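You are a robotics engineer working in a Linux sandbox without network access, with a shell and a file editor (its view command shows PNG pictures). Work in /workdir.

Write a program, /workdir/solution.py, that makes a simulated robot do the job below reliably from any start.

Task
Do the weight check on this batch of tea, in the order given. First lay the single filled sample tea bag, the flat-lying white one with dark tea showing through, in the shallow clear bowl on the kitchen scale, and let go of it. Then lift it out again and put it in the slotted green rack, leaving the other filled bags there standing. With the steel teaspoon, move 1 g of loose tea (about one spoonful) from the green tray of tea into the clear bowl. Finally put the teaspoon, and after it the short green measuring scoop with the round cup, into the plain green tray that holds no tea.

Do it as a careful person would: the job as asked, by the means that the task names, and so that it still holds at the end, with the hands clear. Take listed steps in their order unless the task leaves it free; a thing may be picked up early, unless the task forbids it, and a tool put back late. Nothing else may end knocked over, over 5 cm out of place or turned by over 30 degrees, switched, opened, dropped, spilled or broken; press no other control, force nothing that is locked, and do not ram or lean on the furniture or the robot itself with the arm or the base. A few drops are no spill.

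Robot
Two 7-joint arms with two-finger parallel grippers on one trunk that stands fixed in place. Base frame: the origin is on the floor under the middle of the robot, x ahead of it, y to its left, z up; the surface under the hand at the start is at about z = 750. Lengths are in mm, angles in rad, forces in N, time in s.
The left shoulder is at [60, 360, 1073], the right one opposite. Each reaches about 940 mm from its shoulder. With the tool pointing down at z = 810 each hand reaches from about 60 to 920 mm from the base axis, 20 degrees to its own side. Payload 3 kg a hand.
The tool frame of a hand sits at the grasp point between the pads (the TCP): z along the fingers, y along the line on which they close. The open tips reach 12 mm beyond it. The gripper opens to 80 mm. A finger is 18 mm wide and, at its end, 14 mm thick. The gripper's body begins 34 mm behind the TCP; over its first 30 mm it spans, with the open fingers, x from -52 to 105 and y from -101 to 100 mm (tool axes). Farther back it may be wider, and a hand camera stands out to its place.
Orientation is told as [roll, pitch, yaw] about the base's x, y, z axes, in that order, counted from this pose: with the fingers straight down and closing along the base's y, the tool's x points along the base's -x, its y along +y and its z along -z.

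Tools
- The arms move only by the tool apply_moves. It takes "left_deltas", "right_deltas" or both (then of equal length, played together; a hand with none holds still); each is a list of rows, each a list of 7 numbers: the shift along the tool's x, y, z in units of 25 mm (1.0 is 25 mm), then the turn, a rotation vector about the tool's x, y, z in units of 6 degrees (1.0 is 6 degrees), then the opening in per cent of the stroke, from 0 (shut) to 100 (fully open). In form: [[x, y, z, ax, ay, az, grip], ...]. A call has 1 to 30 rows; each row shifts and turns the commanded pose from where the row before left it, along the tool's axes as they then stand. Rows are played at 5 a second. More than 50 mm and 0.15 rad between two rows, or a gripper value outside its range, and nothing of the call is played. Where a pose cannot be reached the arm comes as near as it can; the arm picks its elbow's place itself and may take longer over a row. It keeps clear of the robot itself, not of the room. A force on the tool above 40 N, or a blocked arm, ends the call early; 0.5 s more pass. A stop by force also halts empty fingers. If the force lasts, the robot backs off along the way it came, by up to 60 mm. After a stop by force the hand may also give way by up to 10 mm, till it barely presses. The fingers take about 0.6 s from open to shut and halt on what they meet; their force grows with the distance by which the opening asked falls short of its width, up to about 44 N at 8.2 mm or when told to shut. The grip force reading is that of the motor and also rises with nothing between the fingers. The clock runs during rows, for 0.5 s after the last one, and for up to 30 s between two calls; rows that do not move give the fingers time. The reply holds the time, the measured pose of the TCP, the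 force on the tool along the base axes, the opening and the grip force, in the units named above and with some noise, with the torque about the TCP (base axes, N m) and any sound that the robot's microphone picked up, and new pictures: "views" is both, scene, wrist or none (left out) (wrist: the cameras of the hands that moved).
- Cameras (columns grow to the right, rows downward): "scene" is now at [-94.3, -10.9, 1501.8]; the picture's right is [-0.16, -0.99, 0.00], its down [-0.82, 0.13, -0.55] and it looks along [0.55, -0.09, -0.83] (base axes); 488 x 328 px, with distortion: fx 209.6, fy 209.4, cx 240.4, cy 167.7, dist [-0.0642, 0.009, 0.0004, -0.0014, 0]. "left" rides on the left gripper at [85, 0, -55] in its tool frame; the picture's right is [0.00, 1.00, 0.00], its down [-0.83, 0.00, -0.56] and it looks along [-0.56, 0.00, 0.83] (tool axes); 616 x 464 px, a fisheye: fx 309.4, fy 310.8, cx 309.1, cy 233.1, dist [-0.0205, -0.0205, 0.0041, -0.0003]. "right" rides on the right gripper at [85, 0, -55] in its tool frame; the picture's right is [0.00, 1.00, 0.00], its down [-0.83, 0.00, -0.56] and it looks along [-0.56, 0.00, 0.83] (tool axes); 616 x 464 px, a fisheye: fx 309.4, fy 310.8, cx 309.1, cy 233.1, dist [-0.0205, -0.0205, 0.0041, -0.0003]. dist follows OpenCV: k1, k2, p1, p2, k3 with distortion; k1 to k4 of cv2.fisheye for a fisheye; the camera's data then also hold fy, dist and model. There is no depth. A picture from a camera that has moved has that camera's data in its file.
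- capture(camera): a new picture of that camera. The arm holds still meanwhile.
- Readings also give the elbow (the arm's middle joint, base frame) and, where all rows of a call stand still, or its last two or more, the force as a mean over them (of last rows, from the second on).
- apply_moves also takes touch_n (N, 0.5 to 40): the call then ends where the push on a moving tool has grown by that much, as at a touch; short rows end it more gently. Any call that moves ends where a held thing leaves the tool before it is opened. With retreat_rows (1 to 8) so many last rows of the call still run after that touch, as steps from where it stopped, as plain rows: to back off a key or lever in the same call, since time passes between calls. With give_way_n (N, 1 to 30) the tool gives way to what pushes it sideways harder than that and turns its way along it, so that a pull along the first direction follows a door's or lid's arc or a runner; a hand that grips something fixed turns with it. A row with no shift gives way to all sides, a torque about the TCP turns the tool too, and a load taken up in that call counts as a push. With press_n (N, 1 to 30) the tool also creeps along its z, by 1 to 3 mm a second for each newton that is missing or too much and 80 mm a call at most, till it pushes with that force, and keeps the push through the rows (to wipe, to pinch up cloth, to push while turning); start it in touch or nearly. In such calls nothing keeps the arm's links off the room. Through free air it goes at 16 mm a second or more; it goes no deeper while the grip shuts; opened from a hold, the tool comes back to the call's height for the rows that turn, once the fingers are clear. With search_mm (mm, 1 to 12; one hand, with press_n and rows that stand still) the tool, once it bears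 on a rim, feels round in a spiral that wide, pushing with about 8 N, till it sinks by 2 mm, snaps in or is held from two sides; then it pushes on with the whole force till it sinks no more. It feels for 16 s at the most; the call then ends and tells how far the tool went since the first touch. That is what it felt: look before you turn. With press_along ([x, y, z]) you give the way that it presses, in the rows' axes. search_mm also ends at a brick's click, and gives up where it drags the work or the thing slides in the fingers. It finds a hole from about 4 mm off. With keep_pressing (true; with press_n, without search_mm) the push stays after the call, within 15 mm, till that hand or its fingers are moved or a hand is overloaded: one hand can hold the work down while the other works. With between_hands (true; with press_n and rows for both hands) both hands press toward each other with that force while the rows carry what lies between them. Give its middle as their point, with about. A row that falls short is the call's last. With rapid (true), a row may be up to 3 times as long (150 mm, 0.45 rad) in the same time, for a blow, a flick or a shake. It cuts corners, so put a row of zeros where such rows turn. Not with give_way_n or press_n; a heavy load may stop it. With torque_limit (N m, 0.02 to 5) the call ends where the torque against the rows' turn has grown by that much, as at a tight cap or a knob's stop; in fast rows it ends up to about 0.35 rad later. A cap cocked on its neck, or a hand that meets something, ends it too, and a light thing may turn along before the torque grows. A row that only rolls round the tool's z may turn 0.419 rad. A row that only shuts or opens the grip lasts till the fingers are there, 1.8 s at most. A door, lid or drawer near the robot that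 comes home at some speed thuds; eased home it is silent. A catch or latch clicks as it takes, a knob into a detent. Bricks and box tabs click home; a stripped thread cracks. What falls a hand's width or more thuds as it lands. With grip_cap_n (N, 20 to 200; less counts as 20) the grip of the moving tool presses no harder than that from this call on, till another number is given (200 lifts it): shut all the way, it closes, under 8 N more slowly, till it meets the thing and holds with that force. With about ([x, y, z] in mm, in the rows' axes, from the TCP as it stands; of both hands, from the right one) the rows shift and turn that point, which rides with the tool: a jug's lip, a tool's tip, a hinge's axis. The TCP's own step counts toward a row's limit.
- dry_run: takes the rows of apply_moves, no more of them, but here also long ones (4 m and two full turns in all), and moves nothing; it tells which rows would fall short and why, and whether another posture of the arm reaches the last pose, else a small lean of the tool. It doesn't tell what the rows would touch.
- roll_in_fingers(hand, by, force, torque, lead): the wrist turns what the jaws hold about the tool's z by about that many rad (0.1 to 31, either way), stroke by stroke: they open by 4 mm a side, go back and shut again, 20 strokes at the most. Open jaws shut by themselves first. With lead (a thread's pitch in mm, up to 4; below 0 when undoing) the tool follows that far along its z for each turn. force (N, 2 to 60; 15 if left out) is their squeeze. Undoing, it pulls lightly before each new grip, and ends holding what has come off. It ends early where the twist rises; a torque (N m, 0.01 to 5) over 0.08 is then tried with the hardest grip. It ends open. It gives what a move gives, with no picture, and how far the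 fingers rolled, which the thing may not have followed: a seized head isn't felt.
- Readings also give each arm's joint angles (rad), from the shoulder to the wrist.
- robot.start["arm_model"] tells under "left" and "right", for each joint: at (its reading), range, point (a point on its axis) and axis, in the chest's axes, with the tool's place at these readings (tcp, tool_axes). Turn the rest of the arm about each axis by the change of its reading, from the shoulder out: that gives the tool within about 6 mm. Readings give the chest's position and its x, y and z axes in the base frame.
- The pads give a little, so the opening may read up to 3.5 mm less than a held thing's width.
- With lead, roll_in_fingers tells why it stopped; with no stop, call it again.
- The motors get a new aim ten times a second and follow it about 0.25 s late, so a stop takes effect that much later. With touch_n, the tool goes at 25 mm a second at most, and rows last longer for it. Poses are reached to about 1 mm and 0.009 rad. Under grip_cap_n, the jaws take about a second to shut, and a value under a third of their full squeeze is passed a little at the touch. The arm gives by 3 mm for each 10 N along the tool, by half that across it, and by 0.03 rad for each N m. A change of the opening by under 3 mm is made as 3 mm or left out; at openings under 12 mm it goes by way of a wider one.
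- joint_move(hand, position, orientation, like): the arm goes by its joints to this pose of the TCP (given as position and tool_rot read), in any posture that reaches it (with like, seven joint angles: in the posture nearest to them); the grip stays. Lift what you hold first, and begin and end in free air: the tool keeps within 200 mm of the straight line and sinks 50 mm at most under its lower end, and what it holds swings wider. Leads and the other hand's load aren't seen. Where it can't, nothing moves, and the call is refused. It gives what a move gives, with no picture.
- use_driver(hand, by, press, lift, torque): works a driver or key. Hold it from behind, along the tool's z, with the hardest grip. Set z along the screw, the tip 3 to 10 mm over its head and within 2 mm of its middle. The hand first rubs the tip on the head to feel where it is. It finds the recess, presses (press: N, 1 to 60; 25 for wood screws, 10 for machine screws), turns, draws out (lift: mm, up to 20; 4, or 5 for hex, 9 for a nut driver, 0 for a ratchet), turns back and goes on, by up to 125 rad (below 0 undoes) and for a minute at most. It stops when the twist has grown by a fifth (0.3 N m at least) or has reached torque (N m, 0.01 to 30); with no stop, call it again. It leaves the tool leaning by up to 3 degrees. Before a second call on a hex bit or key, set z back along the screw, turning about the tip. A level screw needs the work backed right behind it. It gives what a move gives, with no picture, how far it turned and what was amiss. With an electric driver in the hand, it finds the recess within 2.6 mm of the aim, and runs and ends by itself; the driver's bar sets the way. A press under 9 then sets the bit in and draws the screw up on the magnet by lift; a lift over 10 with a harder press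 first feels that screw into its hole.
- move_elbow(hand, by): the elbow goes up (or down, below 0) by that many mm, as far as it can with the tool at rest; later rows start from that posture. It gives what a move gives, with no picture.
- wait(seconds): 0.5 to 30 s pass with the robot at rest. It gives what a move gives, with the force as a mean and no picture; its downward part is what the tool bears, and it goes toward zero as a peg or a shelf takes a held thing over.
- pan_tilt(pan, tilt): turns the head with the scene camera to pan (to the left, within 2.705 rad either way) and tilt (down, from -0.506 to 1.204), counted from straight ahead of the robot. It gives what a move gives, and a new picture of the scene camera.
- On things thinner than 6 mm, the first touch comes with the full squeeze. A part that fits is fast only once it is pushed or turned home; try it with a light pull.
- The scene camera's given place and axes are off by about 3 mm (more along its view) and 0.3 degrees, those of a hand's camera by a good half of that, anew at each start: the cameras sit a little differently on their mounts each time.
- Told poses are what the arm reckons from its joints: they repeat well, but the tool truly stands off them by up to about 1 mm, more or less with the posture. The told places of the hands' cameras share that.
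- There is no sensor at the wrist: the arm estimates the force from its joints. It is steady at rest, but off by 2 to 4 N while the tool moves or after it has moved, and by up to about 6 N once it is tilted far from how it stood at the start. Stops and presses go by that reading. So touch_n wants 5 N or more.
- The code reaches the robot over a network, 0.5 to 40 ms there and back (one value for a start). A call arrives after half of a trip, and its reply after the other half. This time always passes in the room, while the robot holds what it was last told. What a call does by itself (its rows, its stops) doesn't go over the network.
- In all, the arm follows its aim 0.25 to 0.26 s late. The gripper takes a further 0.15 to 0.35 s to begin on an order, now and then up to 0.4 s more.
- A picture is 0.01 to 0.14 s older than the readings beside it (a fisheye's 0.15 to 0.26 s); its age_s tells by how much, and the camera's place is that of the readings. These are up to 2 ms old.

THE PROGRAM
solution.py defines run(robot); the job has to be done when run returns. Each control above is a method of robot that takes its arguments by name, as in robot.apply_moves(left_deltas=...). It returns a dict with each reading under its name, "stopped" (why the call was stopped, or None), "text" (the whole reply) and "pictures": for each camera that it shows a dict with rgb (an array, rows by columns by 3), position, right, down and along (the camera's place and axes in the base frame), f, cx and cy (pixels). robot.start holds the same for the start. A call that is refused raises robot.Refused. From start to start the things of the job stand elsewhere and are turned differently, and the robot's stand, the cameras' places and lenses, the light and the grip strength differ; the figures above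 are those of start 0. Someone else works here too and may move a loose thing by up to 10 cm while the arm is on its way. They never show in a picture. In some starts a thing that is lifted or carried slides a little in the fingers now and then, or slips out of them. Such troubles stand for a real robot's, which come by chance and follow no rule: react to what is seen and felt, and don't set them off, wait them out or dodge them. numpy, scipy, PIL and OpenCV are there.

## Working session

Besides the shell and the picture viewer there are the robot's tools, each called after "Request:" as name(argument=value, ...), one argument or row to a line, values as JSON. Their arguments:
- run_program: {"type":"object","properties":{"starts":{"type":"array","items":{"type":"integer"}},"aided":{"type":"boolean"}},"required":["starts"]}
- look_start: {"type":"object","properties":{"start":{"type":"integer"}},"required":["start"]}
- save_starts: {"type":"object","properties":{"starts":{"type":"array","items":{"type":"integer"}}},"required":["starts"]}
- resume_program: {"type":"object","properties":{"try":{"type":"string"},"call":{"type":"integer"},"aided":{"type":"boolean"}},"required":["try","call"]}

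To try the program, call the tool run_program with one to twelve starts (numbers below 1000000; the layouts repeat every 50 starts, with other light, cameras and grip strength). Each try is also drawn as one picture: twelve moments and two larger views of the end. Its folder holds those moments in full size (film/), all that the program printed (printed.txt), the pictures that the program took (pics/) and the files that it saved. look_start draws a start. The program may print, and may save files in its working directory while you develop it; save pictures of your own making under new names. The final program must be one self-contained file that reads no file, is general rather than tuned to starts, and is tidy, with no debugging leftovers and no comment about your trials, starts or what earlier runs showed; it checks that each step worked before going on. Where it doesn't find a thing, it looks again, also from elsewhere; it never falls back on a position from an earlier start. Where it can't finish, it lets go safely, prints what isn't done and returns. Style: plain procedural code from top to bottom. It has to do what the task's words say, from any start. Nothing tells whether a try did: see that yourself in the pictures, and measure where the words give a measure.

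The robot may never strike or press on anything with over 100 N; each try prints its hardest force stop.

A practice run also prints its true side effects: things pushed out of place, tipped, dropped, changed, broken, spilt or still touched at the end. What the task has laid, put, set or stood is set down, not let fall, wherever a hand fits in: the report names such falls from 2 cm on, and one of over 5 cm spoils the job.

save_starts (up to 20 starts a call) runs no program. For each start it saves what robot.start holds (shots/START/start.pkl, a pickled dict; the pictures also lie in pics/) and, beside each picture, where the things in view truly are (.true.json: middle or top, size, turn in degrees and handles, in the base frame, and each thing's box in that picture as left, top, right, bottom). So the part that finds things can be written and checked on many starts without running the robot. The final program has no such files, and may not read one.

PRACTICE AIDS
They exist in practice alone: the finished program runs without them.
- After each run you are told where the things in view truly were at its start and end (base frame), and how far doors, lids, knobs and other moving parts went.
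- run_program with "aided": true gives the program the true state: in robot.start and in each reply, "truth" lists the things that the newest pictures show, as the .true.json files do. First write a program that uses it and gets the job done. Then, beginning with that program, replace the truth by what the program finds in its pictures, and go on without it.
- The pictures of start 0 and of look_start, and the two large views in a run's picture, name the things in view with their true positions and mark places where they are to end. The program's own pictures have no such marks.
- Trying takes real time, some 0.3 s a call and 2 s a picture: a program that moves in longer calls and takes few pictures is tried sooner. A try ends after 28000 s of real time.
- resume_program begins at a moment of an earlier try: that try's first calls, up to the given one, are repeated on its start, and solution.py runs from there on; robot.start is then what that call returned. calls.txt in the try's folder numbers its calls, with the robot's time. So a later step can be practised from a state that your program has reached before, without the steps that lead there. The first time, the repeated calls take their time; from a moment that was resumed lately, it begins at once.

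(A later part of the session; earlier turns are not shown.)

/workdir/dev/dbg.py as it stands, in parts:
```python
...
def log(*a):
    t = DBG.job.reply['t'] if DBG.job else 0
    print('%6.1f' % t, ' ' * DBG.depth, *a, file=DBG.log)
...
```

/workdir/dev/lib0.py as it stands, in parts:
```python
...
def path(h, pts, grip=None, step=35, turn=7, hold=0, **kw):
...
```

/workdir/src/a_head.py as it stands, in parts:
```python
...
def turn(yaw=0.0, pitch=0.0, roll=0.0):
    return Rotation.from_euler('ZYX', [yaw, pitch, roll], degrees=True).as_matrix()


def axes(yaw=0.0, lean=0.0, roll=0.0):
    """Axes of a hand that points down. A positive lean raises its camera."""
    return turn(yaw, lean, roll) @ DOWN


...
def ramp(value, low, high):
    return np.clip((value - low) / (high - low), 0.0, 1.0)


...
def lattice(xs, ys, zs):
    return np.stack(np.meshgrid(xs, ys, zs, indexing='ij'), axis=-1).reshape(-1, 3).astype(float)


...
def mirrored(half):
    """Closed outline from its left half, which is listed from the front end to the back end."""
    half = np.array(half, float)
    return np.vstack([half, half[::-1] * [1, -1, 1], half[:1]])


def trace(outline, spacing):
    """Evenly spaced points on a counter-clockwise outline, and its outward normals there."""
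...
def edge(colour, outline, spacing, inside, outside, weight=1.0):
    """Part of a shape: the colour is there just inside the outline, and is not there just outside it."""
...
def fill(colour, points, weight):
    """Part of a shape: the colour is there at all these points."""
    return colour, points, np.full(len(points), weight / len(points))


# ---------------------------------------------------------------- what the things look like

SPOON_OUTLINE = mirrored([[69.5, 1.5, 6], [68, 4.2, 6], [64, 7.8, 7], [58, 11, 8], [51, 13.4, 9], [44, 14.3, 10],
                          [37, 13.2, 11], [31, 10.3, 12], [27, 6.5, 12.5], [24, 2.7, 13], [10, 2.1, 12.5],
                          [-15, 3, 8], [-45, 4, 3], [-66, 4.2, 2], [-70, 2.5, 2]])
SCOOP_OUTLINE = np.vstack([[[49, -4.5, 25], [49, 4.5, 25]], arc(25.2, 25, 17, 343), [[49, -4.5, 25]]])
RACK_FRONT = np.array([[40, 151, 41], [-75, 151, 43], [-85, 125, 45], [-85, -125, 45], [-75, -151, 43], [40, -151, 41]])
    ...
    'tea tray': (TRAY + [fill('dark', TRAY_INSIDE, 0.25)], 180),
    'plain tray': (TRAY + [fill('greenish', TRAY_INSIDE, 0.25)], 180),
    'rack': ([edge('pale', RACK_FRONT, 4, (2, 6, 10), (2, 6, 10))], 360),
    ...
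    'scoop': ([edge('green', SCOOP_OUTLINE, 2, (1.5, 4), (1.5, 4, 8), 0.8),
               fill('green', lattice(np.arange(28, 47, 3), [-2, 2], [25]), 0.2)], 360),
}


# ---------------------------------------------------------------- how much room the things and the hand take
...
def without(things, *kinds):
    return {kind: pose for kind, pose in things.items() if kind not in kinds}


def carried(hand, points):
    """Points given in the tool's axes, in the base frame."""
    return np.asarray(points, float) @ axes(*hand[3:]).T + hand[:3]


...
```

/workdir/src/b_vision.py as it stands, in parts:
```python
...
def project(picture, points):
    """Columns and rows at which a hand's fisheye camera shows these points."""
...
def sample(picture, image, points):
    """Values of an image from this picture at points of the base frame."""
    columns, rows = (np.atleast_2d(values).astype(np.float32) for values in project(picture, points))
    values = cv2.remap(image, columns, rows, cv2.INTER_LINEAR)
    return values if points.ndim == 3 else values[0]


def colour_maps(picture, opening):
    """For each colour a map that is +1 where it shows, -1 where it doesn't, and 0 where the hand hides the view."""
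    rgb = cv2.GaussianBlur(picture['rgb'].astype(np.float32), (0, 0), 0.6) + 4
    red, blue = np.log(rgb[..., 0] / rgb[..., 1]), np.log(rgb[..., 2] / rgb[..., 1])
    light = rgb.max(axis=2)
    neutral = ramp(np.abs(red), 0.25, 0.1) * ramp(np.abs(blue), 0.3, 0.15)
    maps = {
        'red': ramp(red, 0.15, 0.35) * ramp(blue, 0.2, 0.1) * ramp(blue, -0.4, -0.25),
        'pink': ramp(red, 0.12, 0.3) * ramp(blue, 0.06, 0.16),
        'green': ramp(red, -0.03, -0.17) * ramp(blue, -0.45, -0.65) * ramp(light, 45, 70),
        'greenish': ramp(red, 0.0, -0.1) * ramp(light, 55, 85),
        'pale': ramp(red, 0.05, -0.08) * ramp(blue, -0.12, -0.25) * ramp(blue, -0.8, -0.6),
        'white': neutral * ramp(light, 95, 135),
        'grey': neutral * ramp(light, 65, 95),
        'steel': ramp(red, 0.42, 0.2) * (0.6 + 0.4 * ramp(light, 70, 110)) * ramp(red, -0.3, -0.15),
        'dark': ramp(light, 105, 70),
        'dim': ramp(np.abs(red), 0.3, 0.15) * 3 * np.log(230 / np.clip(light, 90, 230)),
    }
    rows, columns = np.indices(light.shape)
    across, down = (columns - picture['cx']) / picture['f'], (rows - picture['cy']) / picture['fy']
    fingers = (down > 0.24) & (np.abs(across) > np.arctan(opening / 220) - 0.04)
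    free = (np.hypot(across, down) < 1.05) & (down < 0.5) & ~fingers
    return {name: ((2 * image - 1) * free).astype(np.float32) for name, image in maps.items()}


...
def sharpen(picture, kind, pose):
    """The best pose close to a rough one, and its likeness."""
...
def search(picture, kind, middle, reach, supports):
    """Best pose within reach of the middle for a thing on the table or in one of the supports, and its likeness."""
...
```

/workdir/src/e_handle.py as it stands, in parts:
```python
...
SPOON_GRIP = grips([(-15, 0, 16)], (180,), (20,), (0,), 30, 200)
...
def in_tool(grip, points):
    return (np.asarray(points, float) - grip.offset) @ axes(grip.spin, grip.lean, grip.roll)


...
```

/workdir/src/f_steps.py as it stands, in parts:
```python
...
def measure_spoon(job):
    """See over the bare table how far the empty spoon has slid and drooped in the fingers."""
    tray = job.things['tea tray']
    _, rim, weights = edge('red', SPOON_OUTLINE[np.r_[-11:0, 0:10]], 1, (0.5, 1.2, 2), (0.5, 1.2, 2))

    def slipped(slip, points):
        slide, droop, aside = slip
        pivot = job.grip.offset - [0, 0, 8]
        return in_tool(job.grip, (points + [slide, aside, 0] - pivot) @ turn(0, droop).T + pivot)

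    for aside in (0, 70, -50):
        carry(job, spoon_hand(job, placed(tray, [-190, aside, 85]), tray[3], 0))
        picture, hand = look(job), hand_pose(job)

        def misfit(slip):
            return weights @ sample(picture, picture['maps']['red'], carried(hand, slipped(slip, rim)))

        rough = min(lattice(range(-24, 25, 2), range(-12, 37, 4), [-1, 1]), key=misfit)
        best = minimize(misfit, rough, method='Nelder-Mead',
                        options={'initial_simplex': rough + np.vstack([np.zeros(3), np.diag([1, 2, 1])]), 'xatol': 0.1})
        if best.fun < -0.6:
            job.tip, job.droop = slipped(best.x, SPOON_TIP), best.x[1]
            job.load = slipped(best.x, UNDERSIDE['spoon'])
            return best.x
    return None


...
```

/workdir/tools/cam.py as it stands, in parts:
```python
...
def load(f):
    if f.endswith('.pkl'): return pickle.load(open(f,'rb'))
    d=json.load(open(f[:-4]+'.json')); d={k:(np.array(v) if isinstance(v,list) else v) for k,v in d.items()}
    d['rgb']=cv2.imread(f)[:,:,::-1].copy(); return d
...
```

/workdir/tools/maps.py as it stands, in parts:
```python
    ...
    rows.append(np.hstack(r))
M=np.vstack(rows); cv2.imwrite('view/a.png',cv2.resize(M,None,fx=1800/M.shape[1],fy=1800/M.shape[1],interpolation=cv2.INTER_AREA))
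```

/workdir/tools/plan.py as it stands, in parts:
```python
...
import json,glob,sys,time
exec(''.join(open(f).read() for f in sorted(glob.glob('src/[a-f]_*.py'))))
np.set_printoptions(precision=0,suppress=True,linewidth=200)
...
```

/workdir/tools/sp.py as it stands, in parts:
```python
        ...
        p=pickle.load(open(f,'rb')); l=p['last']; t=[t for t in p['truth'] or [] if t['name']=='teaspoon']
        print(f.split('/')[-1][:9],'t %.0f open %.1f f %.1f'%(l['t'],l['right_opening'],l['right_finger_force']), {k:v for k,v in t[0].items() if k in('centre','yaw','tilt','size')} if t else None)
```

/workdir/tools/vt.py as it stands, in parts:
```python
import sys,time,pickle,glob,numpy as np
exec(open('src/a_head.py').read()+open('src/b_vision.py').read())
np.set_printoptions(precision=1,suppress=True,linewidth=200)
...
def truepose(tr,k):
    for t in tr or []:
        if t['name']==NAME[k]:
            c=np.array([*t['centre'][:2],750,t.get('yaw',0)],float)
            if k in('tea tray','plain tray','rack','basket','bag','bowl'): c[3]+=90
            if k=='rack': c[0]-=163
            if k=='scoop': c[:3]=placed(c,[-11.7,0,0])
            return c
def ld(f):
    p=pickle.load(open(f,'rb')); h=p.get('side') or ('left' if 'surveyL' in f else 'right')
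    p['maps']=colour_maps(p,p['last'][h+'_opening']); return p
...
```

```bash
cd /workdir && cat > tools/cnt.py <<'E'
import sys; sys.path.insert(0,'tools')
from vt import *
ims=[]
for f in sys.argv[1:]:
    p=ld(f); b,sc=sharpen(p,'bowl',p['things']['bowl'])
    steps = np.arange(-76, 76.1, 0.5)
    points = lattice(steps, steps, [0]).reshape(len(steps), len(steps), 3)
    radius = np.hypot(points[..., 0], points[..., 1])
    points[..., 2] = np.interp(radius, [45, 60, 70, 79], [37, 44, 55, 70])
    rgb=sample(p,p['rgb'],points+b[:3])
    light = sample(p, p['rgb'].mean(axis=2).astype(np.float32), points + b[:3])
    blank = cv2.medianBlur(cv2.morphologyEx(light, cv2.MORPH_CLOSE, np.ones((45, 45))).astype(np.uint8), 21) + 1.0
    darkness = ramp(light / blank, 0.85, 0.4) * (radius < 72)
    n, blobs,st,cen = cv2.connectedComponentsWithStats((darkness > 0.1).astype(np.uint8))
    areas = np.bincount(blobs.ravel(), darkness.ravel()) / 4
    im=rgb[...,::-1].copy()
    for i in range(1,n):
        if areas[i]>4: cv2.putText(im,'%.0f/%.1f'%(areas[i],darkness[blobs==i].max()),(int(cen[i][0])-10,int(cen[i][1])-8),0,0.35,(0,0,255),1)
    cv2.putText(im,f[9:-17],(2,14),0,0.5,(255,0,0),1); ims.append(im)
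while len(ims)%5: ims.append(ims[0]*0)
cv2.imwrite('view/a.png',np.vstack([np.hstack(ims[i:i+5]) for i in range(0,len(ims),5)]))
E
python3 tools/cnt.py runs/012_start0/*weigh* runs/012_start7/p02[456]*weigh* runs/012_start7/p04*weigh* runs/012_start1/p02[2359]*weigh* runs/012_start1/p03*weigh*; grep -E "dig|pour|weigh|measure|move|recover|!!" runs/012_start1/log.txt | cut -c1-150 | head -30
```

```text
 154.1   measure_spoon -> [ 0.9 -2.2 -0.7] p21 true-mine [-0.6 -0.2 -0.6] truetilt 0 mytilt -2.1 open 6.3
 156.9   weigh_by_eye -> 0.19 clumps 2 p22
 164.8   dig 0 82 -> None 
 172.3   pour bowl (0 -15) 1.27 24 56 -> None 
 175.3   weigh_by_eye -> 0.28 clumps 3 p23
 182.2   pour bowl (0 15) 1.27 32 56 -> None 
 185.1   weigh_by_eye -> 0.46 clumps 5 p24
 192.0   pour bowl (-20 0) 1.27 34.50 56 -> None 
 194.6   weigh_by_eye -> 0.46 clumps 5 p25
 201.9   pour bowl (15 0) 1.27 37.00 56 -> None 
 205.0   weigh_by_eye -> 0.65 clumps 7 p26
 212.7   pour bowl (0 -15) 1.27 39.50 56 -> None 
 215.7   weigh_by_eye -> 0.65 clumps 7 p27
 223.2   pour bowl (0 15) 1.27 42.00 56 -> None 
 226.1   weigh_by_eye -> 0.74 clumps 8 p28
 233.5   pour bowl (-20 0) 1.27 44.50 56 -> None 
 236.2   weigh_by_eye -> 0.65 clumps 7 p29
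 244.4   pour bowl (15 0) 1.27 47.00 56 -> None 
 247.4   weigh_by_eye -> 0.65 clumps 7 p30
 255.9   pour bowl (0 -15) 1.27 49.50 56 -> None 
 259.0   weigh_by_eye -> 1.12 clumps 12 p31
 268.3   pour tea tray (-40 0) -58.73 66 56 -> None 
 271.8   measure_spoon -> [ 3.2 -1.4 -0.3] p32 true-mine [-1.6 -0.1 -0.4] truetilt 3 mytilt 0.9 open 6.2
 354.5   survey ['scoop'] !! Mishap('the scoop cannot be found')
 360.7   recover -> None hand [ 480.4 -450.2  960.3    0.2   14.9    0. ] open 80.0 f 0 elbow [ 124. -375. 1393.]
 402.1   survey ['scoop'] !! Mishap('the scoop cannot be found')
 408.5   recover -> None hand [ 479.9 -450.1  959.7    0.1   14.8    0.1] open 80.0 f 0 elbow [ 123. -375. 1393.]
 449.4   survey ['scoop'] !! Mishap('the scoop cannot be found')
 455.8   recover -> None hand [ 480.3 -449.3  960.2    0.1   14.8    0. ] open 80.0 f 0 elbow [ 123. -374. 1393.]
 498.1   survey ['scoop'] !! Mishap('the scoop cannot be found')
```

View /workdir/view/a.png

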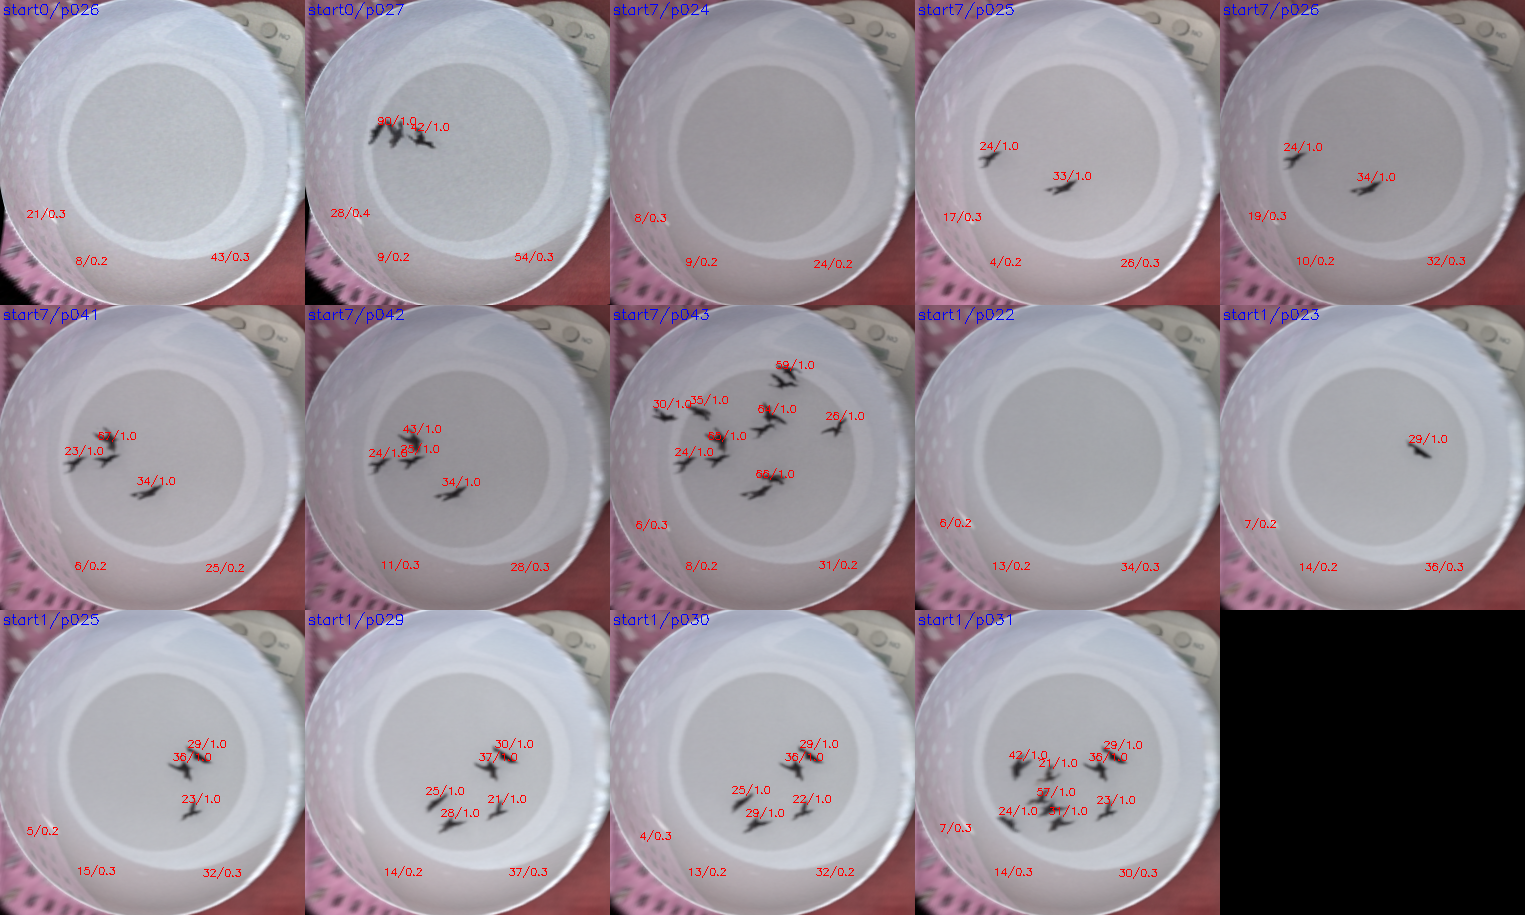

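```bash
cd /workdir
ls dev tools runs; grep -n -i -B3 -A22 "button\|ON" dev/t5.py 2>/dev/null | head -80
```

```text
dev:
dbg.py
e1.py
e10.py
e2.py
e3.py
e4.py
e5.py
e6.py
e7.py
e8.py
e9.py
lib0.py

runs:
002_start0
003_start0
004_start0
005_start0
006_start0
007_start0
008_start0
009_start1
009_start4
010_start12
010_start14
010_start18
010_start2
010_start3
010_start5
010_start7
010_start8
011_start2
011_start3
012_start0
012_start1
012_start15
012_start7

tools:
brief.py
build.sh
cam.py
cnt.py
cs.py
dump.py
maps.py
mont.py
pk.py
plan.py
rect.py
rim.py
sp.py
vt.py
vt2.py
```

```bash
cd /workdir && grep -n -i "scale\|press\|disp" dev/e4.py dev/e5.py dev/e6.py | head -20; sed -n 1,40p dev/e5.py; cat runs/005_start0/printed.txt | cut -c1-200 | head -20
```

```text
dev/e4.py:16:    go('right', [595, -204, 783], R, touch_n=8, step=5); show('right', 'pressed'); print(S.last['text'].split('head pan')[1])
dev/e5.py:9:    spath([([690, -205, 865], 2, 0), ([560, -205, 855], 2, -15)], hold=5); snap('right', tag + 'disp')
def scoop(tag, x0, z0, a0, x1, z1, a1, y, px, py):
    spath([([x0, y, 865], 2, 0), ([x0, y, 810], 2, a0)], grip_cap_n=20)
    spath([([x0, y, z0], 2, a0)], step=15); 
    spath([([x1, y + 1, z1], 2, a1), ([x1 + 3, y + 1, 805], 2, 0), ([x1, y + 1, 865], 2, 0)], step=8, turn=3)
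    spath([([690, -264, 865], 2, 0)], step=25); snap('right', tag + 'over'); inhand()
    spath([([px + 5, py - 12, 835], 2, 20), ([px, py - 12, 802], 2, 38)], step=15, turn=6)
    spath([([px, py + 12, 800], 2, 58)], step=8, turn=2.5, hold=2)
    spath([([680, -264, 850], 2, 30), ([700, -200, 865], 2, 0)]); snap('right', tag + 'after'); inhand()
    spath([([690, -205, 865], 2, 0), ([560, -205, 855], 2, -15)], hold=5); snap('right', tag + 'disp')
    spath([([600, -205, 870], 2, 0)])
def run(robot):
    init(robot); S.grip['right'] = 0
    scoop('a', 785, 775, 20, 832, 774, 12, -80, 700, -264)
    scoop('b', 785, 775, 20, 830, 775, 12, -48, 660, -245)
    scoop('c', 785, 775, 20, 830, 775, 12, -112, 660, -283)
    scoop('d', 800, 778, 20, 850, 778, 12, -80, 690, -238)
    scoop('e', 800, 778, 20, 848, 778, 12, -48, 690, -290)
STOP stopped in row 4 (right hand): the force on the tool changed by as much as was asked; the commanded pose now lies on the row's line, as far along as the tool got
pressed t 10.2 right [ 594.9 -204.3  787.7] err [0. 0. 0.] [0. 0. 0.] F [0.9, -1.7, 0.4] open 39.9 0.1
, tilt: [-0.157, 0.986]
heard: click
stopped in row 4 (right hand): the force on the tool changed by as much as was asked; the commanded pose now lies on the row's line, as far along as the tool got
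STOP stopped in row 2 (right hand): the force on the tool changed by as much as was asked; the commanded pose now lies on the row's line, as far along as the tool got
touch t 20.7 right [470.4 -99.8 765. ] err [0. 0. 0.] [0. 0. 0.] F [-0.3, -0.8, 1.5] open 30.1 0.2
 t 21.4 right [470.6 -99.8 766. ] err [ 0.2  0.  -0.5] [-0.  -0.2 -0. ] F [-0.2, -0.5, -0.2] open 30.1 0.1
shut t 23.9 right [470.7 -99.9 765.9] err [ 0.3 -0.1 -0.6] [ 0.1  0.3 -0. ] F [-0.3, -1.7, -0.7] open 5.9 43.5
lift t 25.2 right [469.4 -99.6 886.4] err [-0.4  0.4  0.4] [ 0.1  0.4 -0. ] F [0.5, -2.1, -0.3] open 5.9 43.6
 t 28.2 right [560.1 -81.4 880.1] err [0.1 0.6 0.1] [0.  0.1 0. ] F [-0.5, -0.7, -2.1] open 5.9 44.1
fw t 33.8 right [752.8 -82.5 797.1] err [-0.4 -0.6  0.6] [-0.1  0.1 -0.3] F [-0.7, 0.3, -0.3] open 5.6 43.9
pour t 45.8 right [ 642.3 -265.1  876.4] err [-0.4  0.2 -0.2] [-0.1 -0.  -0.3] F [-0.8, -2.0, 0.7] open 5.6 44.1
, tilt: [-0.157, 0.986]
fw t 54.8 right [752.8 -82.1 796.2] err [-0.4 -0.2 -0.3] [ 0.1 -0.  -0. ] F [-1.5, -0.7, -0.3] open 4.9 44.6
pour t 66.7 right [ 641.9 -264.2  876. ] err [-0.8  1.1 -0.6] [-0.1 -0.1 -0.3] F [-1.7, 0.0, 1.3] open 4.9 43.7
, tilt: [-0.157, 0.986]
fw t 76.4 right [769.5 -96.6 795.6] err [ 0.   0.2 -0.2] [-0.1 -0.1  0.1] F [-1.0, -0.6, 0.8] open 4.9 44.2
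pour t 88.6 right [ 642.7 -265.   875.7] err [-0.   0.3 -0.9] [ 0.1  0.2 -0.2] F [-1.9, -1.9, -0.2] open 4.9 43.9
, tilt: [-0.157, 0.986]
```

```bash
cd /workdir && sed -n 10,20p dev/e4.py; ls runs/006_start0 runs/009_start1 runs/011_start2 | head -120 | tr '\n' ' '; python3 - <<'E'
import pickle,glob,cv2,numpy as np
fs=sorted(glob.glob('runs/006_start0/*over*.pkl'))+sorted(glob.glob('runs/006_start0/*after*.pkl'))[:1]+sorted(glob.glob('runs/012_start1/*weigh*.pkl'))[:10]
ims=[]
for f in fs:
    im=pickle.load(open(f,'rb'))['rgb'][50:270,220:400,::-1].copy(); im=cv2.resize(im,None,fx=1.2,fy=1.2); cv2.putText(im,f.split('/')[-1][:12],(2,12),0,0.45,(0,255,255),1); ims.append(im)
while len(ims)%8: ims.append(ims[0]*0)
cv2.imwrite('view/a.png',np.vstack([np.hstack(ims[i:i+8]) for i in range(0,len(ims),8)]))
E
```

```text
def run(robot):
    init(robot)
    go('left', [450, 330, 1050])
    R = tool(180, 30)
    slerp_yaw('right', [560, -204, 880], 0, 180, 0, 30)
    go('right', [594, -204, 800], R, grip=40); snap('right', 'button')
    go('right', [595, -204, 783], R, touch_n=8, step=5); show('right', 'pressed'); print(S.last['text'].split('head pan')[1])
    go('right', [560, -230, 850], R); robot.wait(seconds=3); snap('right', 'on')
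    sp = true('teaspoon'); c = np.array(sp['centre']); a = np.radians(sp['yaw']); u = np.array([np.cos(a), np.sin(a), 0])
    g = c - 15 * u; g[2] = 750 + 16
    yaw = sp['yaw'] + 180
runs/006_start0: calls.txt film film.png p01_aover.pkl p02_aafter.pkl p03_adisp.pkl p04_bover.pkl p05_bafter.pkl p06_bdisp.pkl p07_cover.pkl p08_cafter.pkl p09_cdisp.pkl p10_dover.pkl p11_dafter.pkl p12_ddisp.pkl p13_eover.pkl p14_eafter.pkl p15_edisp.pkl pics printed.txt solution.py  runs/009_start1: calls.txt film film.png p01_surveyL.pkl p02_surveyR.pkl p03_surveyM.pkl p04_hover.pkl p05_low.pkl p06_gripped.pkl p07_lift.pkl p08_meas.pkl p09_empty.pkl p10_tea.pkl p11_over.pkl p12_after24.pkl p13_after28.pkl p14_after31.pkl p15_after34.pkl p16_after37.pkl p17_after40.pkl p18_after44.pkl p19_after50.pkl p20_tea.pkl p21_over.pkl p22_after24.pkl p23_after28.pkl p24_after31.pkl p25_after34.pkl p26_after37.pkl p27_after40.pkl p28_after44.pkl p29_after50.pkl pics printed.txt solution.py  runs/011_start2: calls.txt film film.png p001_run.pkl p002_run.pkl p003_run.pkl p004_run.pkl p005_run.pkl pics printed.txt solution.py 
```

View /workdir/view/a.png

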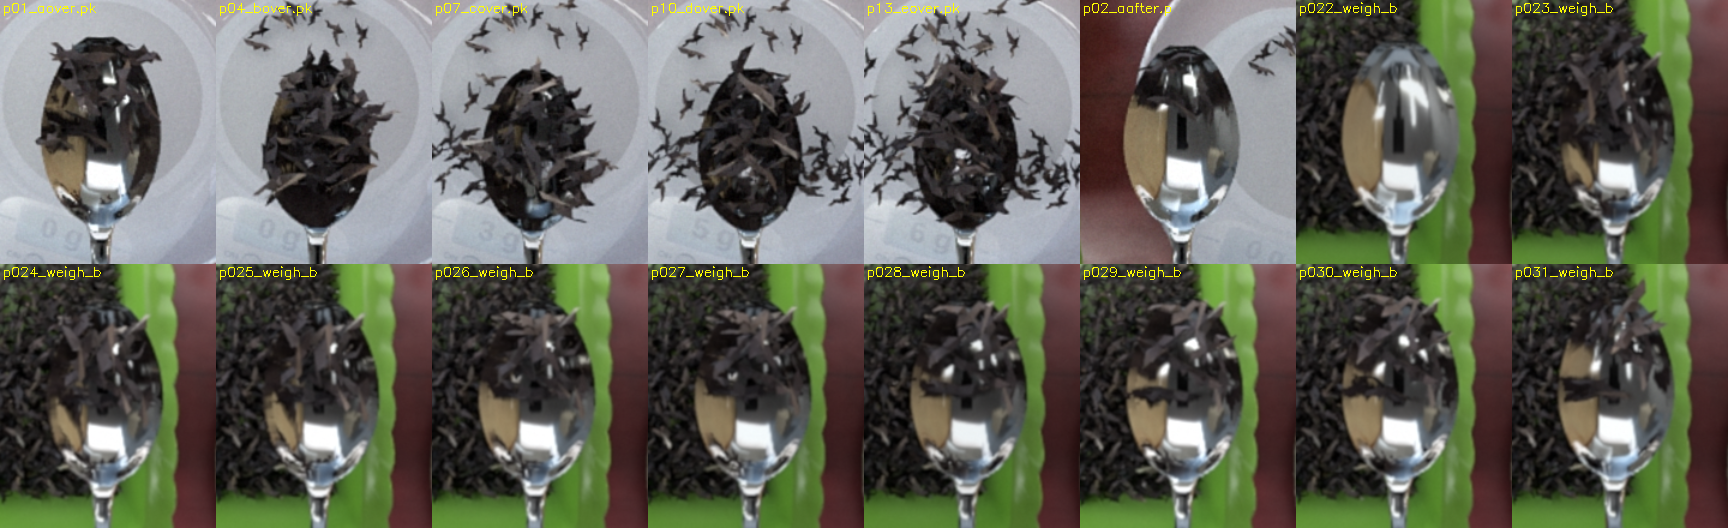

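```bash
cd /workdir
cat > tools/roll.py <<'E'
import sys,glob,pickle,time
exec(''.join(open(f).read() for f in sorted(glob.glob('src/[a-f]_*.py'))))
np.set_printoptions(precision=1,suppress=True,linewidth=200)
grip=SPOON_GRIP[0]
def slipped(slip, points):
    slide, droop, roll, aside = slip
    pivot = grip.offset - [0, 0, 8]
    twist = turn(0, -10) @ turn(0, 0, roll) @ turn(0, 10)
    return in_tool(grip, (points + [slide, 0, 0] - pivot) @ (turn(0, droop) @ twist).T + pivot + [0, aside, 0])
_, rim, weights = edge('red', SPOON_OUTLINE[np.r_[-12:0, 0:11]], 1, (0.5, 1.2, 2), (0.5, 1.2, 2))
ims=[]
for f in sys.argv[1:]:
    p=pickle.load(open(f,'rb')); p['maps']=colour_maps(p,p['last']['right_opening']); hand=p['hand']
    if p['last']['right_opening']<3.5: continue
    def misfit(slip): return weights @ sample(p, p['maps']['red'], carried(hand, slipped(slip, rim)))
    t0=time.time()
    rough=min(np.array(list(itertools.product(range(-24,25,3),range(-12,37,4),(-14,0,14),[0.]))),key=misfit)
    best=minimize(misfit,rough,method='Nelder-Mead',options={'initial_simplex':rough+np.vstack([np.zeros(4),np.diag([1.5,2,6,1])]),'xatol':0.1})
    t=[t for t in p['truth'] or [] if t['name']=='teaspoon']
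    print(f[5:22],best.x,'%.2f'%best.fun,t and (t[0]['tilt'],t[0]['yaw']),'%.1fs'%(time.time()-t0))
    im=cv2.resize(p['rgb'][:,:,::-1],None,fx=2,fy=2,interpolation=cv2.INTER_CUBIC)
    c,r=project(p,carried(hand,slipped(best.x,trace(SPOON_OUTLINE,2)[0])))
    for x,y in zip(c,r): cv2.circle(im,(int(2*x+1),int(2*y+1)),1,(0,255,255),-1)
    ims.append(im[100:900,480:760])
cv2.imwrite('view/a.png',np.hstack(ims[:7]))
E
python3 tools/roll.py runs/012_start7/*measure* runs/012_start0/*measure* runs/012_start1/*measure*
```

```text
012_start7/p023_m [-0.1 -0.5 10.7 -1.1] -0.88 (19, 3.0) 0.1s
012_start7/p040_m [ 0.1 -0.6 10.6 -1. ] -0.89 (19, 3.0) 0.1s
012_start7/p051_m [ 0.8 -1.5 -6.7 -0.2] -0.92 (4, 0.0) 0.1s
012_start0/p025_m [-0.1 -2.8  1.   0.1] -0.95 (4, 2.0) 0.1s
012_start0/p028_m [-1.4 -1.  -0.6  0.3] -0.95 (5, 2.0) 0.1s
012_start1/p021_m [ 0.9 -2.2 -3.3 -0.1] -0.94 (0, 1.0) 0.1s
012_start1/p032_m [ 3.1 -1.6 -3.2  0.3] -0.94 (3, 1.0) 0.1s
```

View /workdir/view/a.png

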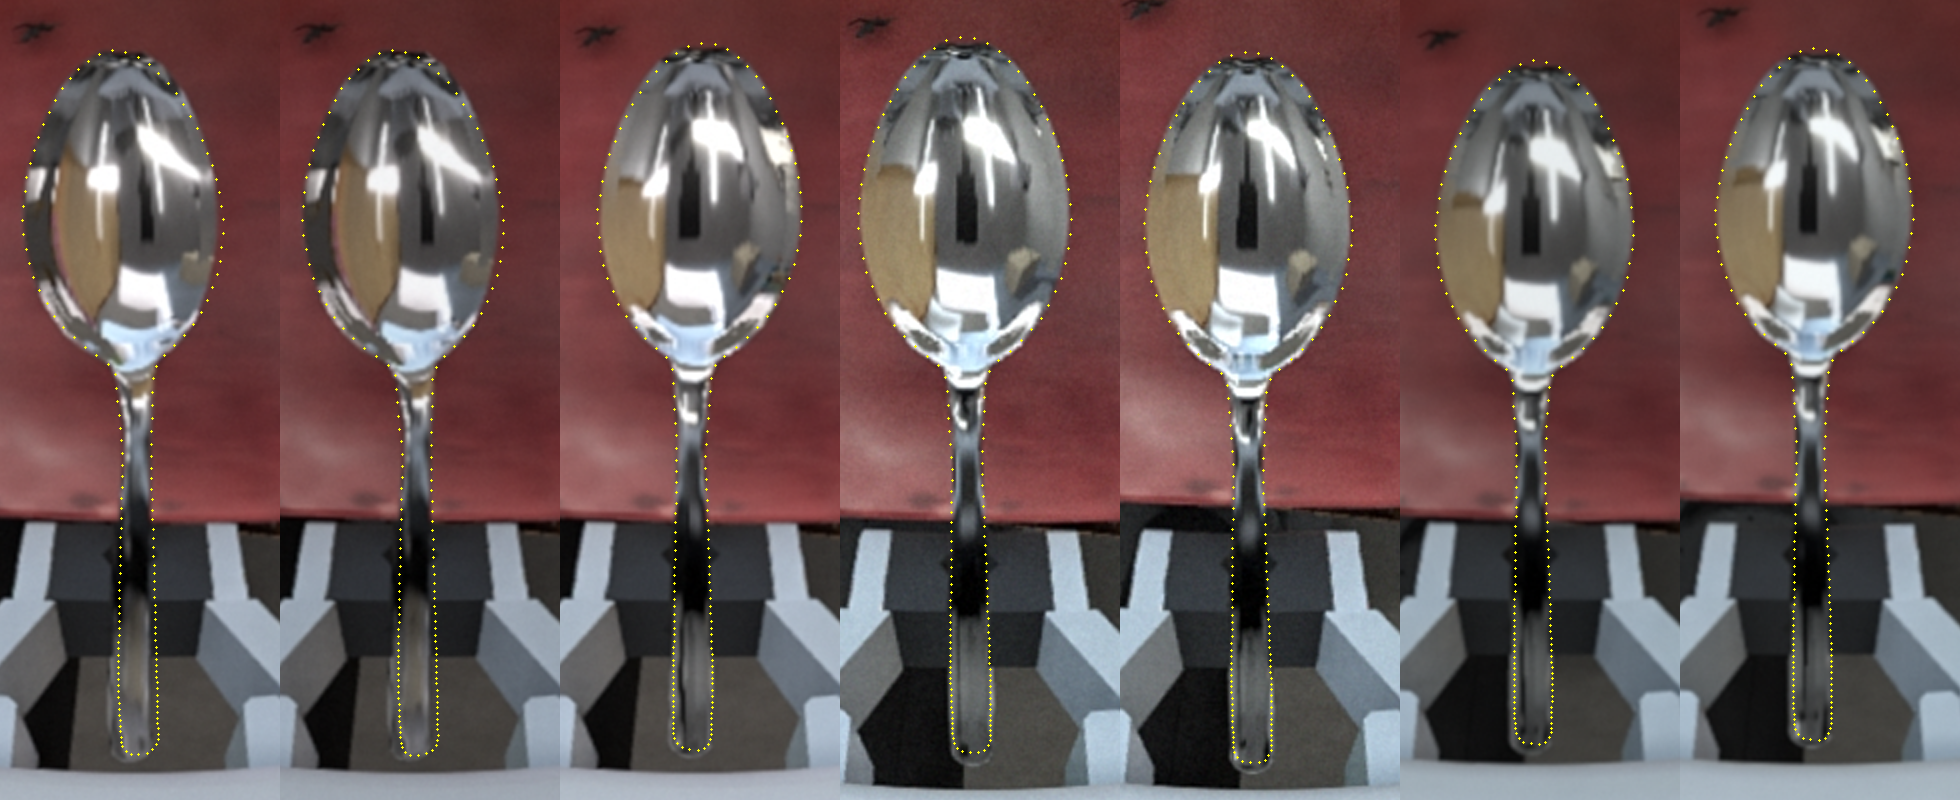

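```bash
cd /workdir && python3 - <<'E'
import sys,glob,pickle,time
exec(''.join(open(f).read() for f in sorted(glob.glob('src/[a-f]_*.py'))))
grip=SPOON_GRIP[0]
out=[]
for f in ('runs/012_start7/p033_measure_spoon.pkl','runs/012_start7/p051_measure_spoon.pkl'):
    p=pickle.load(open(f,'rb')); hand=p['hand']
    xs=np.arange(-80,80,0.1); ys=np.arange(25,-25,-0.1)
    P=lattice(xs,ys,[8]).reshape(len(xs),len(ys),3).transpose(1,0,2)
    W=carried(hand,in_tool(grip,P.reshape(-1,3))).reshape(P.shape)
    im=sample(p,p['rgb'],W)[...,::-1].copy()
    for x in range(-80,80,10): cv2.line(im,(int((x+80)*10),0),(int((x+80)*10),499),(0,255,255),1); cv2.putText(im,str(x),(int((x+80)*10)+2,12),0,0.4,(0,255,255))
    for y in range(-20,21,5): cv2.line(im,(0,int((25-y)*10)),(1599,int((25-y)*10)),(0,255,255),1); cv2.putText(im,str(y),(2,int((25-y)*10)-2),0,0.4,(0,255,255))
    out.append(im)
cv2.imwrite('view/a.png',np.vstack(out))
E
```

```text
(no output)
```

View /workdir/view/a.png

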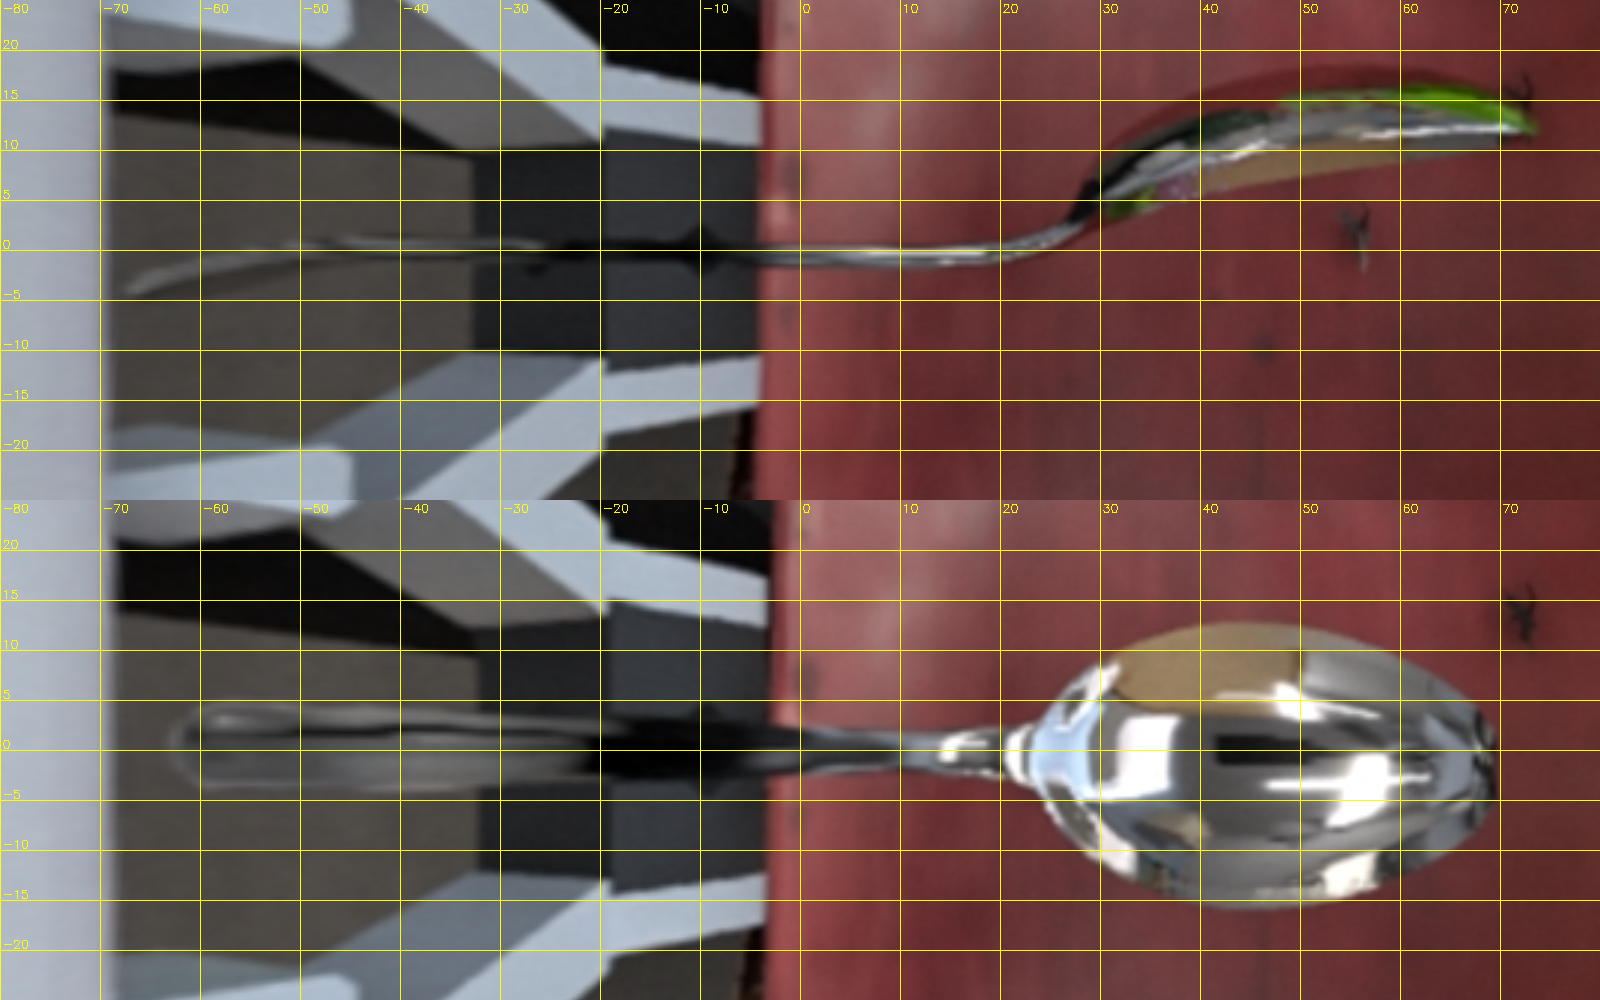

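```bash
cd /workdir && cat > tools/roll.py <<'E'
import sys,glob,pickle,time
exec(''.join(open(f).read() for f in sorted(glob.glob('src/[a-f]_*.py'))))
np.set_printoptions(precision=1,suppress=True,linewidth=200)
grip=SPOON_GRIP[0]
HALF=np.array([[69.5, 1.5, 7.5], [68, 4.2, 7.3], [64, 7.8, 7], [58, 11.2, 6.8], [51, 13.6, 6.8], [44, 14.5, 7.2],
                          [37, 13.4, 8], [31, 10.4, 9], [27, 6.5, 10.3], [24, 2.7, 11.3], [19,2.1,12],[10, 2.1, 11],
                          [-15, 3, 7], [-45, 4, 2.5], [-66, 4.2, 2], [-70, 2.5, 3]])
def slipped(slip, points):
    slide, droop, roll, aside, yaw = slip
    pivot = grip.offset - [0, 0, 9]
    twist = turn(0, -8.4) @ turn(yaw, 0, roll) @ turn(0, 8.4)
    return in_tool(grip, (points + [slide, 0, 0] - pivot) @ (turn(0, droop) @ twist).T + pivot + [0, aside, 0])
P=[]
for f in sys.argv[1:]:
    p=pickle.load(open(f,'rb')); p['maps']=colour_maps(p,p['last']['right_opening']); p['f_']=f
    if p['last']['right_opening']>3.5: P.append(p)
def fit(p,O,free):
    _, rim, weights = edge('red', O[np.r_[-13:0, 0:12]], 1, (0.3,0.8, 1.6), (0.3,0.8, 1.6))
    def misfit(slip): return weights @ sample(p, p['maps']['red'], carried(p['hand'], slipped(slip*[1,1,1,1,free], rim)))
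    rough=min(np.array(list(itertools.product(range(-24,25,3),range(-12,37,4),(-14,0,14),[0.],[0.]))),key=misfit)
    best=minimize(misfit,rough,method='Nelder-Mead',options={'initial_simplex':rough+np.vstack([np.zeros(5),np.diag([1.5,2,6,1,1])]),'xatol':0.05,'fatol':1e-5})
    return best
for it in range(3):
    O=mirrored(HALF)
    R=[fit(p,O,1) for p in P]
    for p,b in zip(P,R):
        t=[t for t in p['truth'] or [] if t['name']=='teaspoon']; b0=fit(p,O,0)
        if it in(0,2): print(p['f_'][5:22],b.x,'%.2f'%b.fun,b0.x[:4],'%.2f'%b0.fun,t and (t[0]['tilt'],t[0]['yaw']))
    def tot(v):
        H=HALF.copy(); H[:12,1]+=v[:12]; H[[0,1,2,7,8,9],0]+=v[12:]
        _, rim, weights = edge('red', mirrored(H)[np.r_[-13:0, 0:12]], 1, (0.3,0.8, 1.6), (0.3,0.8, 1.6))
        return sum(weights @ sample(p, p['maps']['red'], carried(p['hand'], slipped(b.x, rim))) for p,b in zip(P,R))+0.002*v@v
    v=minimize(tot,np.zeros(18),method='Powell',bounds=[(-1,1)]*18,options={'xtol':0.05,'ftol':1e-3}).x
    HALF[:12,1]+=v[:12]; HALF[[0,1,2,7,8,9],0]+=v[12:]
print(HALF.round(1).tolist())
E
python3 tools/roll.py runs/012_start7/*measure* runs/012_start0/*measure* runs/012_start1/*measure*
```

```text
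012_start7/p023_m [-0.6 -1.5  7.4 -1.8  1.4] -0.81 [-0.6 -1.7 11.7 -1. ] -0.82 (19, 3.0)
012_start7/p040_m [-0.3 -3.  19.4  0.4 -2.7] -0.86 [-0.4 -1.8 11.8 -1. ] -0.82 (19, 3.0)
012_start7/p051_m [ 0.4 -2.9 -7.5 -0.3  0.1] -0.84 [ 0.4 -2.8 -7.2 -0.2] -0.84 (4, 0.0)
012_start0/p025_m [-0.5 -4.1 -0.   0.   0.2] -0.87 [-0.6 -4.   0.7  0.1] -0.87 (4, 2.0)
012_start0/p028_m [-1.8 -2.3 -1.6  0.2  0.3] -0.86 [-1.8 -2.4 -0.9  0.4] -0.86 (5, 2.0)
012_start1/p021_m [ 0.5 -3.7 -2.7  0.1 -0.3] -0.87 [ 0.5 -3.8 -3.7 -0.1] -0.87 (0, 1.0)
012_start1/p032_m [ 2.8 -2.8 -3.4  0.5 -0.1] -0.86 [ 2.8 -2.9 -3.7  0.4] -0.86 (3, 1.0)
012_start7/p023_m [-0.5 -2.5 17.3  0.1 -2.1] -0.94 [-0.5 -1.8 11.3 -1. ] -0.90 (19, 3.0)
012_start7/p040_m [-0.2 -2.8 17.7  0.2 -2.2] -0.94 [-0.2 -2.  11.3 -1. ] -0.90 (19, 3.0)
012_start7/p051_m [ 0.3 -2.9 -8.4 -0.4  0.4] -0.94 [ 0.4 -2.8 -7.3 -0.2] -0.94 (4, 0.0)
012_start0/p025_m [-0.6 -4.1  1.6  0.2 -0.2] -0.97 [-0.6 -4.1  1.   0.1] -0.97 (4, 2.0)
012_start0/p028_m [-1.9 -2.4 -2.   0.2  0.3] -0.96 [-1.9 -2.4 -0.9  0.3] -0.96 (5, 2.0)
012_start1/p021_m [ 0.5 -3.7 -2.2  0.3 -0.6] -0.96 [ 0.4 -3.8 -4.  -0. ] -0.96 (0, 1.0)
012_start1/p032_m [ 2.7 -2.9 -3.3  0.4 -0.1] -0.96 [ 2.7 -2.9 -3.6  0.4] -0.96 (3, 1.0)
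[[68.2, 0.3, 7.5], [67.7, 4.6, 7.3], [64.0, 8.2, 7.0], [58.0, 11.4, 6.8], [51.0, 13.6, 6.8], [44.0, 14.1, 7.2], [37.0, 12.9, 8.0], [31.2, 10.5, 9.0], [27.1, 7.0, 10.3], [24.4, 2.9, 11.3], [19.0, 2.2, 12.0], [10.0, 1.9, 11.0], [-15.0, 3.0, 7.0], [-45.0, 4.0, 2.5], [-66.0, 4.2, 2.0], [-70.0, 2.5, 3.0]]
```

```bash
cd /workdir && cat >> tools/roll.py <<'E'
p=[p for p in P if 'start1/p021' in p['f_']][0]; b=fit(p,mirrored(HALF),1); print(b.x)
cam=(p['position']-p['hand'][:3])@axes(*p['hand'][3:])
M=axes(grip.spin,grip.lean,grip.roll); own=lambda q:q@M.T+grip.offset
A=own(slipped(b.x*[1,1,0,0,0],HALF)); C=own(cam)*[1,0,1]
N=C+(A-C)*((HALF[:,2]-C[2])/(A[:,2]-C[2]))[:,None]; N[:,0]-=0.3
print(N.round(1).tolist())
E
python3 tools/roll.py runs/012_start7/*measure* runs/012_start0/*measure* runs/012_start1/*measure* | tail -2
```

```text
[ 0.5 -3.7 -1.6  0.4 -0.8]
[[69.5, 0.3, 7.5], [68.9, 4.9, 7.3], [65.0, 8.7, 7.0], [58.6, 12.0, 6.8], [51.2, 14.2, 6.8], [43.9, 14.7, 7.2], [36.6, 13.4, 8.0], [30.6, 10.9, 9.0], [26.4, 7.2, 10.3], [23.6, 3.0, 11.3], [18.0, 2.3, 12.0], [9.2, 1.9, 11.0], [-14.8, 3.0, 7.0], [-42.7, 3.9, 2.5], [-61.8, 4.1, 2.0], [-65.4, 2.4, 3.0]]
```

```bash
cd /workdir && python3 - <<'E'
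import re
s=open('src/a_head.py').read()
old=s[s.index('SPOON_OUTLINE = '):s.index('SCOOP_OUTLINE = ')]
s=s.replace(old,'''SPOON_OUTLINE = mirrored([[69.5, 1.2, 7.5], [68.7, 4.9, 7.3], [65, 8.7, 7], [58.6, 12, 6.8], [51, 14.2, 6.8],
                          [44, 14.6, 7.2], [36.6, 13.4, 8], [30.6, 10.9, 9], [26.4, 7.2, 10.3], [23.6, 3, 11.3],
                          [18, 2.3, 12], [9, 2, 11], [-15, 3, 7], [-45, 4, 2.5], [-66, 4.2, 2], [-70, 2.5, 3]])
''')
s=s.replace('''# ---------------------------------------------------------------- what the things look like
''','''def contour(outline):
    """Part of a shape: something changes right on the outline, and nothing does a little way outside it."""
    return edge('contour', outline, 2, (0,), (4, 6))


# ---------------------------------------------------------------- what the things look like
''').replace('\n\n\n\ndef contour','\n\n\ndef contour')
s=s.replace('''               fill('green', lattice(np.arange(28, 47, 3), [-2, 2], [25]), 0.2)], 360),
''','''               fill('green', lattice(np.arange(28, 47, 3), [-2, 2], [25]), 0.2)], 360),
    'scoop in tray': ([contour(SCOOP_OUTLINE)], 360),
    'spoon in tray': ([contour(SPOON_OUTLINE)], 360),
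''')
open('src/a_head.py','w').write(s)
s=open('src/b_vision.py').read()
s=s.replace('''    maps = {
''','''    shade = cv2.GaussianBlur(np.log(rgb + 20), (0, 0), 0.8)
    slope = np.linalg.norm(np.gradient(shade, axis=(0, 1)), axis=(0, 3))
    maps = {
        'contour': ramp(slope, 0.02, 0.06),
''')
open('src/b_vision.py','w').write(s)
E
cat > tools/tray.py <<'E'
import sys; sys.path.insert(0,'tools')
from vt import *
ims=[]
for f in sys.argv[1:]:
    p=ld(f); sup=without(p['things'],'bag','spoon','scoop'); out=[]
    for k in ('scoop in tray','spoon in tray','spoon'):
        pose,sc=search(p,k,sup['plain tray'],130,sup); t=truepose(p['truth'],k.split()[0])
        out.append('%s %.2f err %s'%(k,sc,None if t is None else (pose-t)[[0,1,3]]))
    print(f[9:],' | '.join(out))
    ims.append(np.vstack([p['rgb'][...,::-1],np.repeat((p['maps']['contour'][...,None]+1)*127,3,2).astype(np.uint8)])[:,100:520])
cv2.imwrite('view/a.png',np.hstack(ims[:4]))
E
for s in 0 1 7; do ls runs/012_start$s | grep -A3 put_in | tail -9 | tr '\n' ' '; echo; done
```

```text
p029_put_in.pkl p030_locate.pkl p031_locate.pkl p032_locate.pkl -- p034_put_in.pkl p035_locate.pkl p036_survey.pkl p037_survey.pkl 
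p033_put_in.pkl p034_locate.pkl p035_locate.pkl p036_locate.pkl -- p038_put_in.pkl p039_locate.pkl p040_survey.pkl p041_survey.pkl 
p052_put_in.pkl p053_locate.pkl p054_locate.pkl p055_locate.pkl -- p057_put_in.pkl p058_locate.pkl p059_survey.pkl p060_survey.pkl 
```

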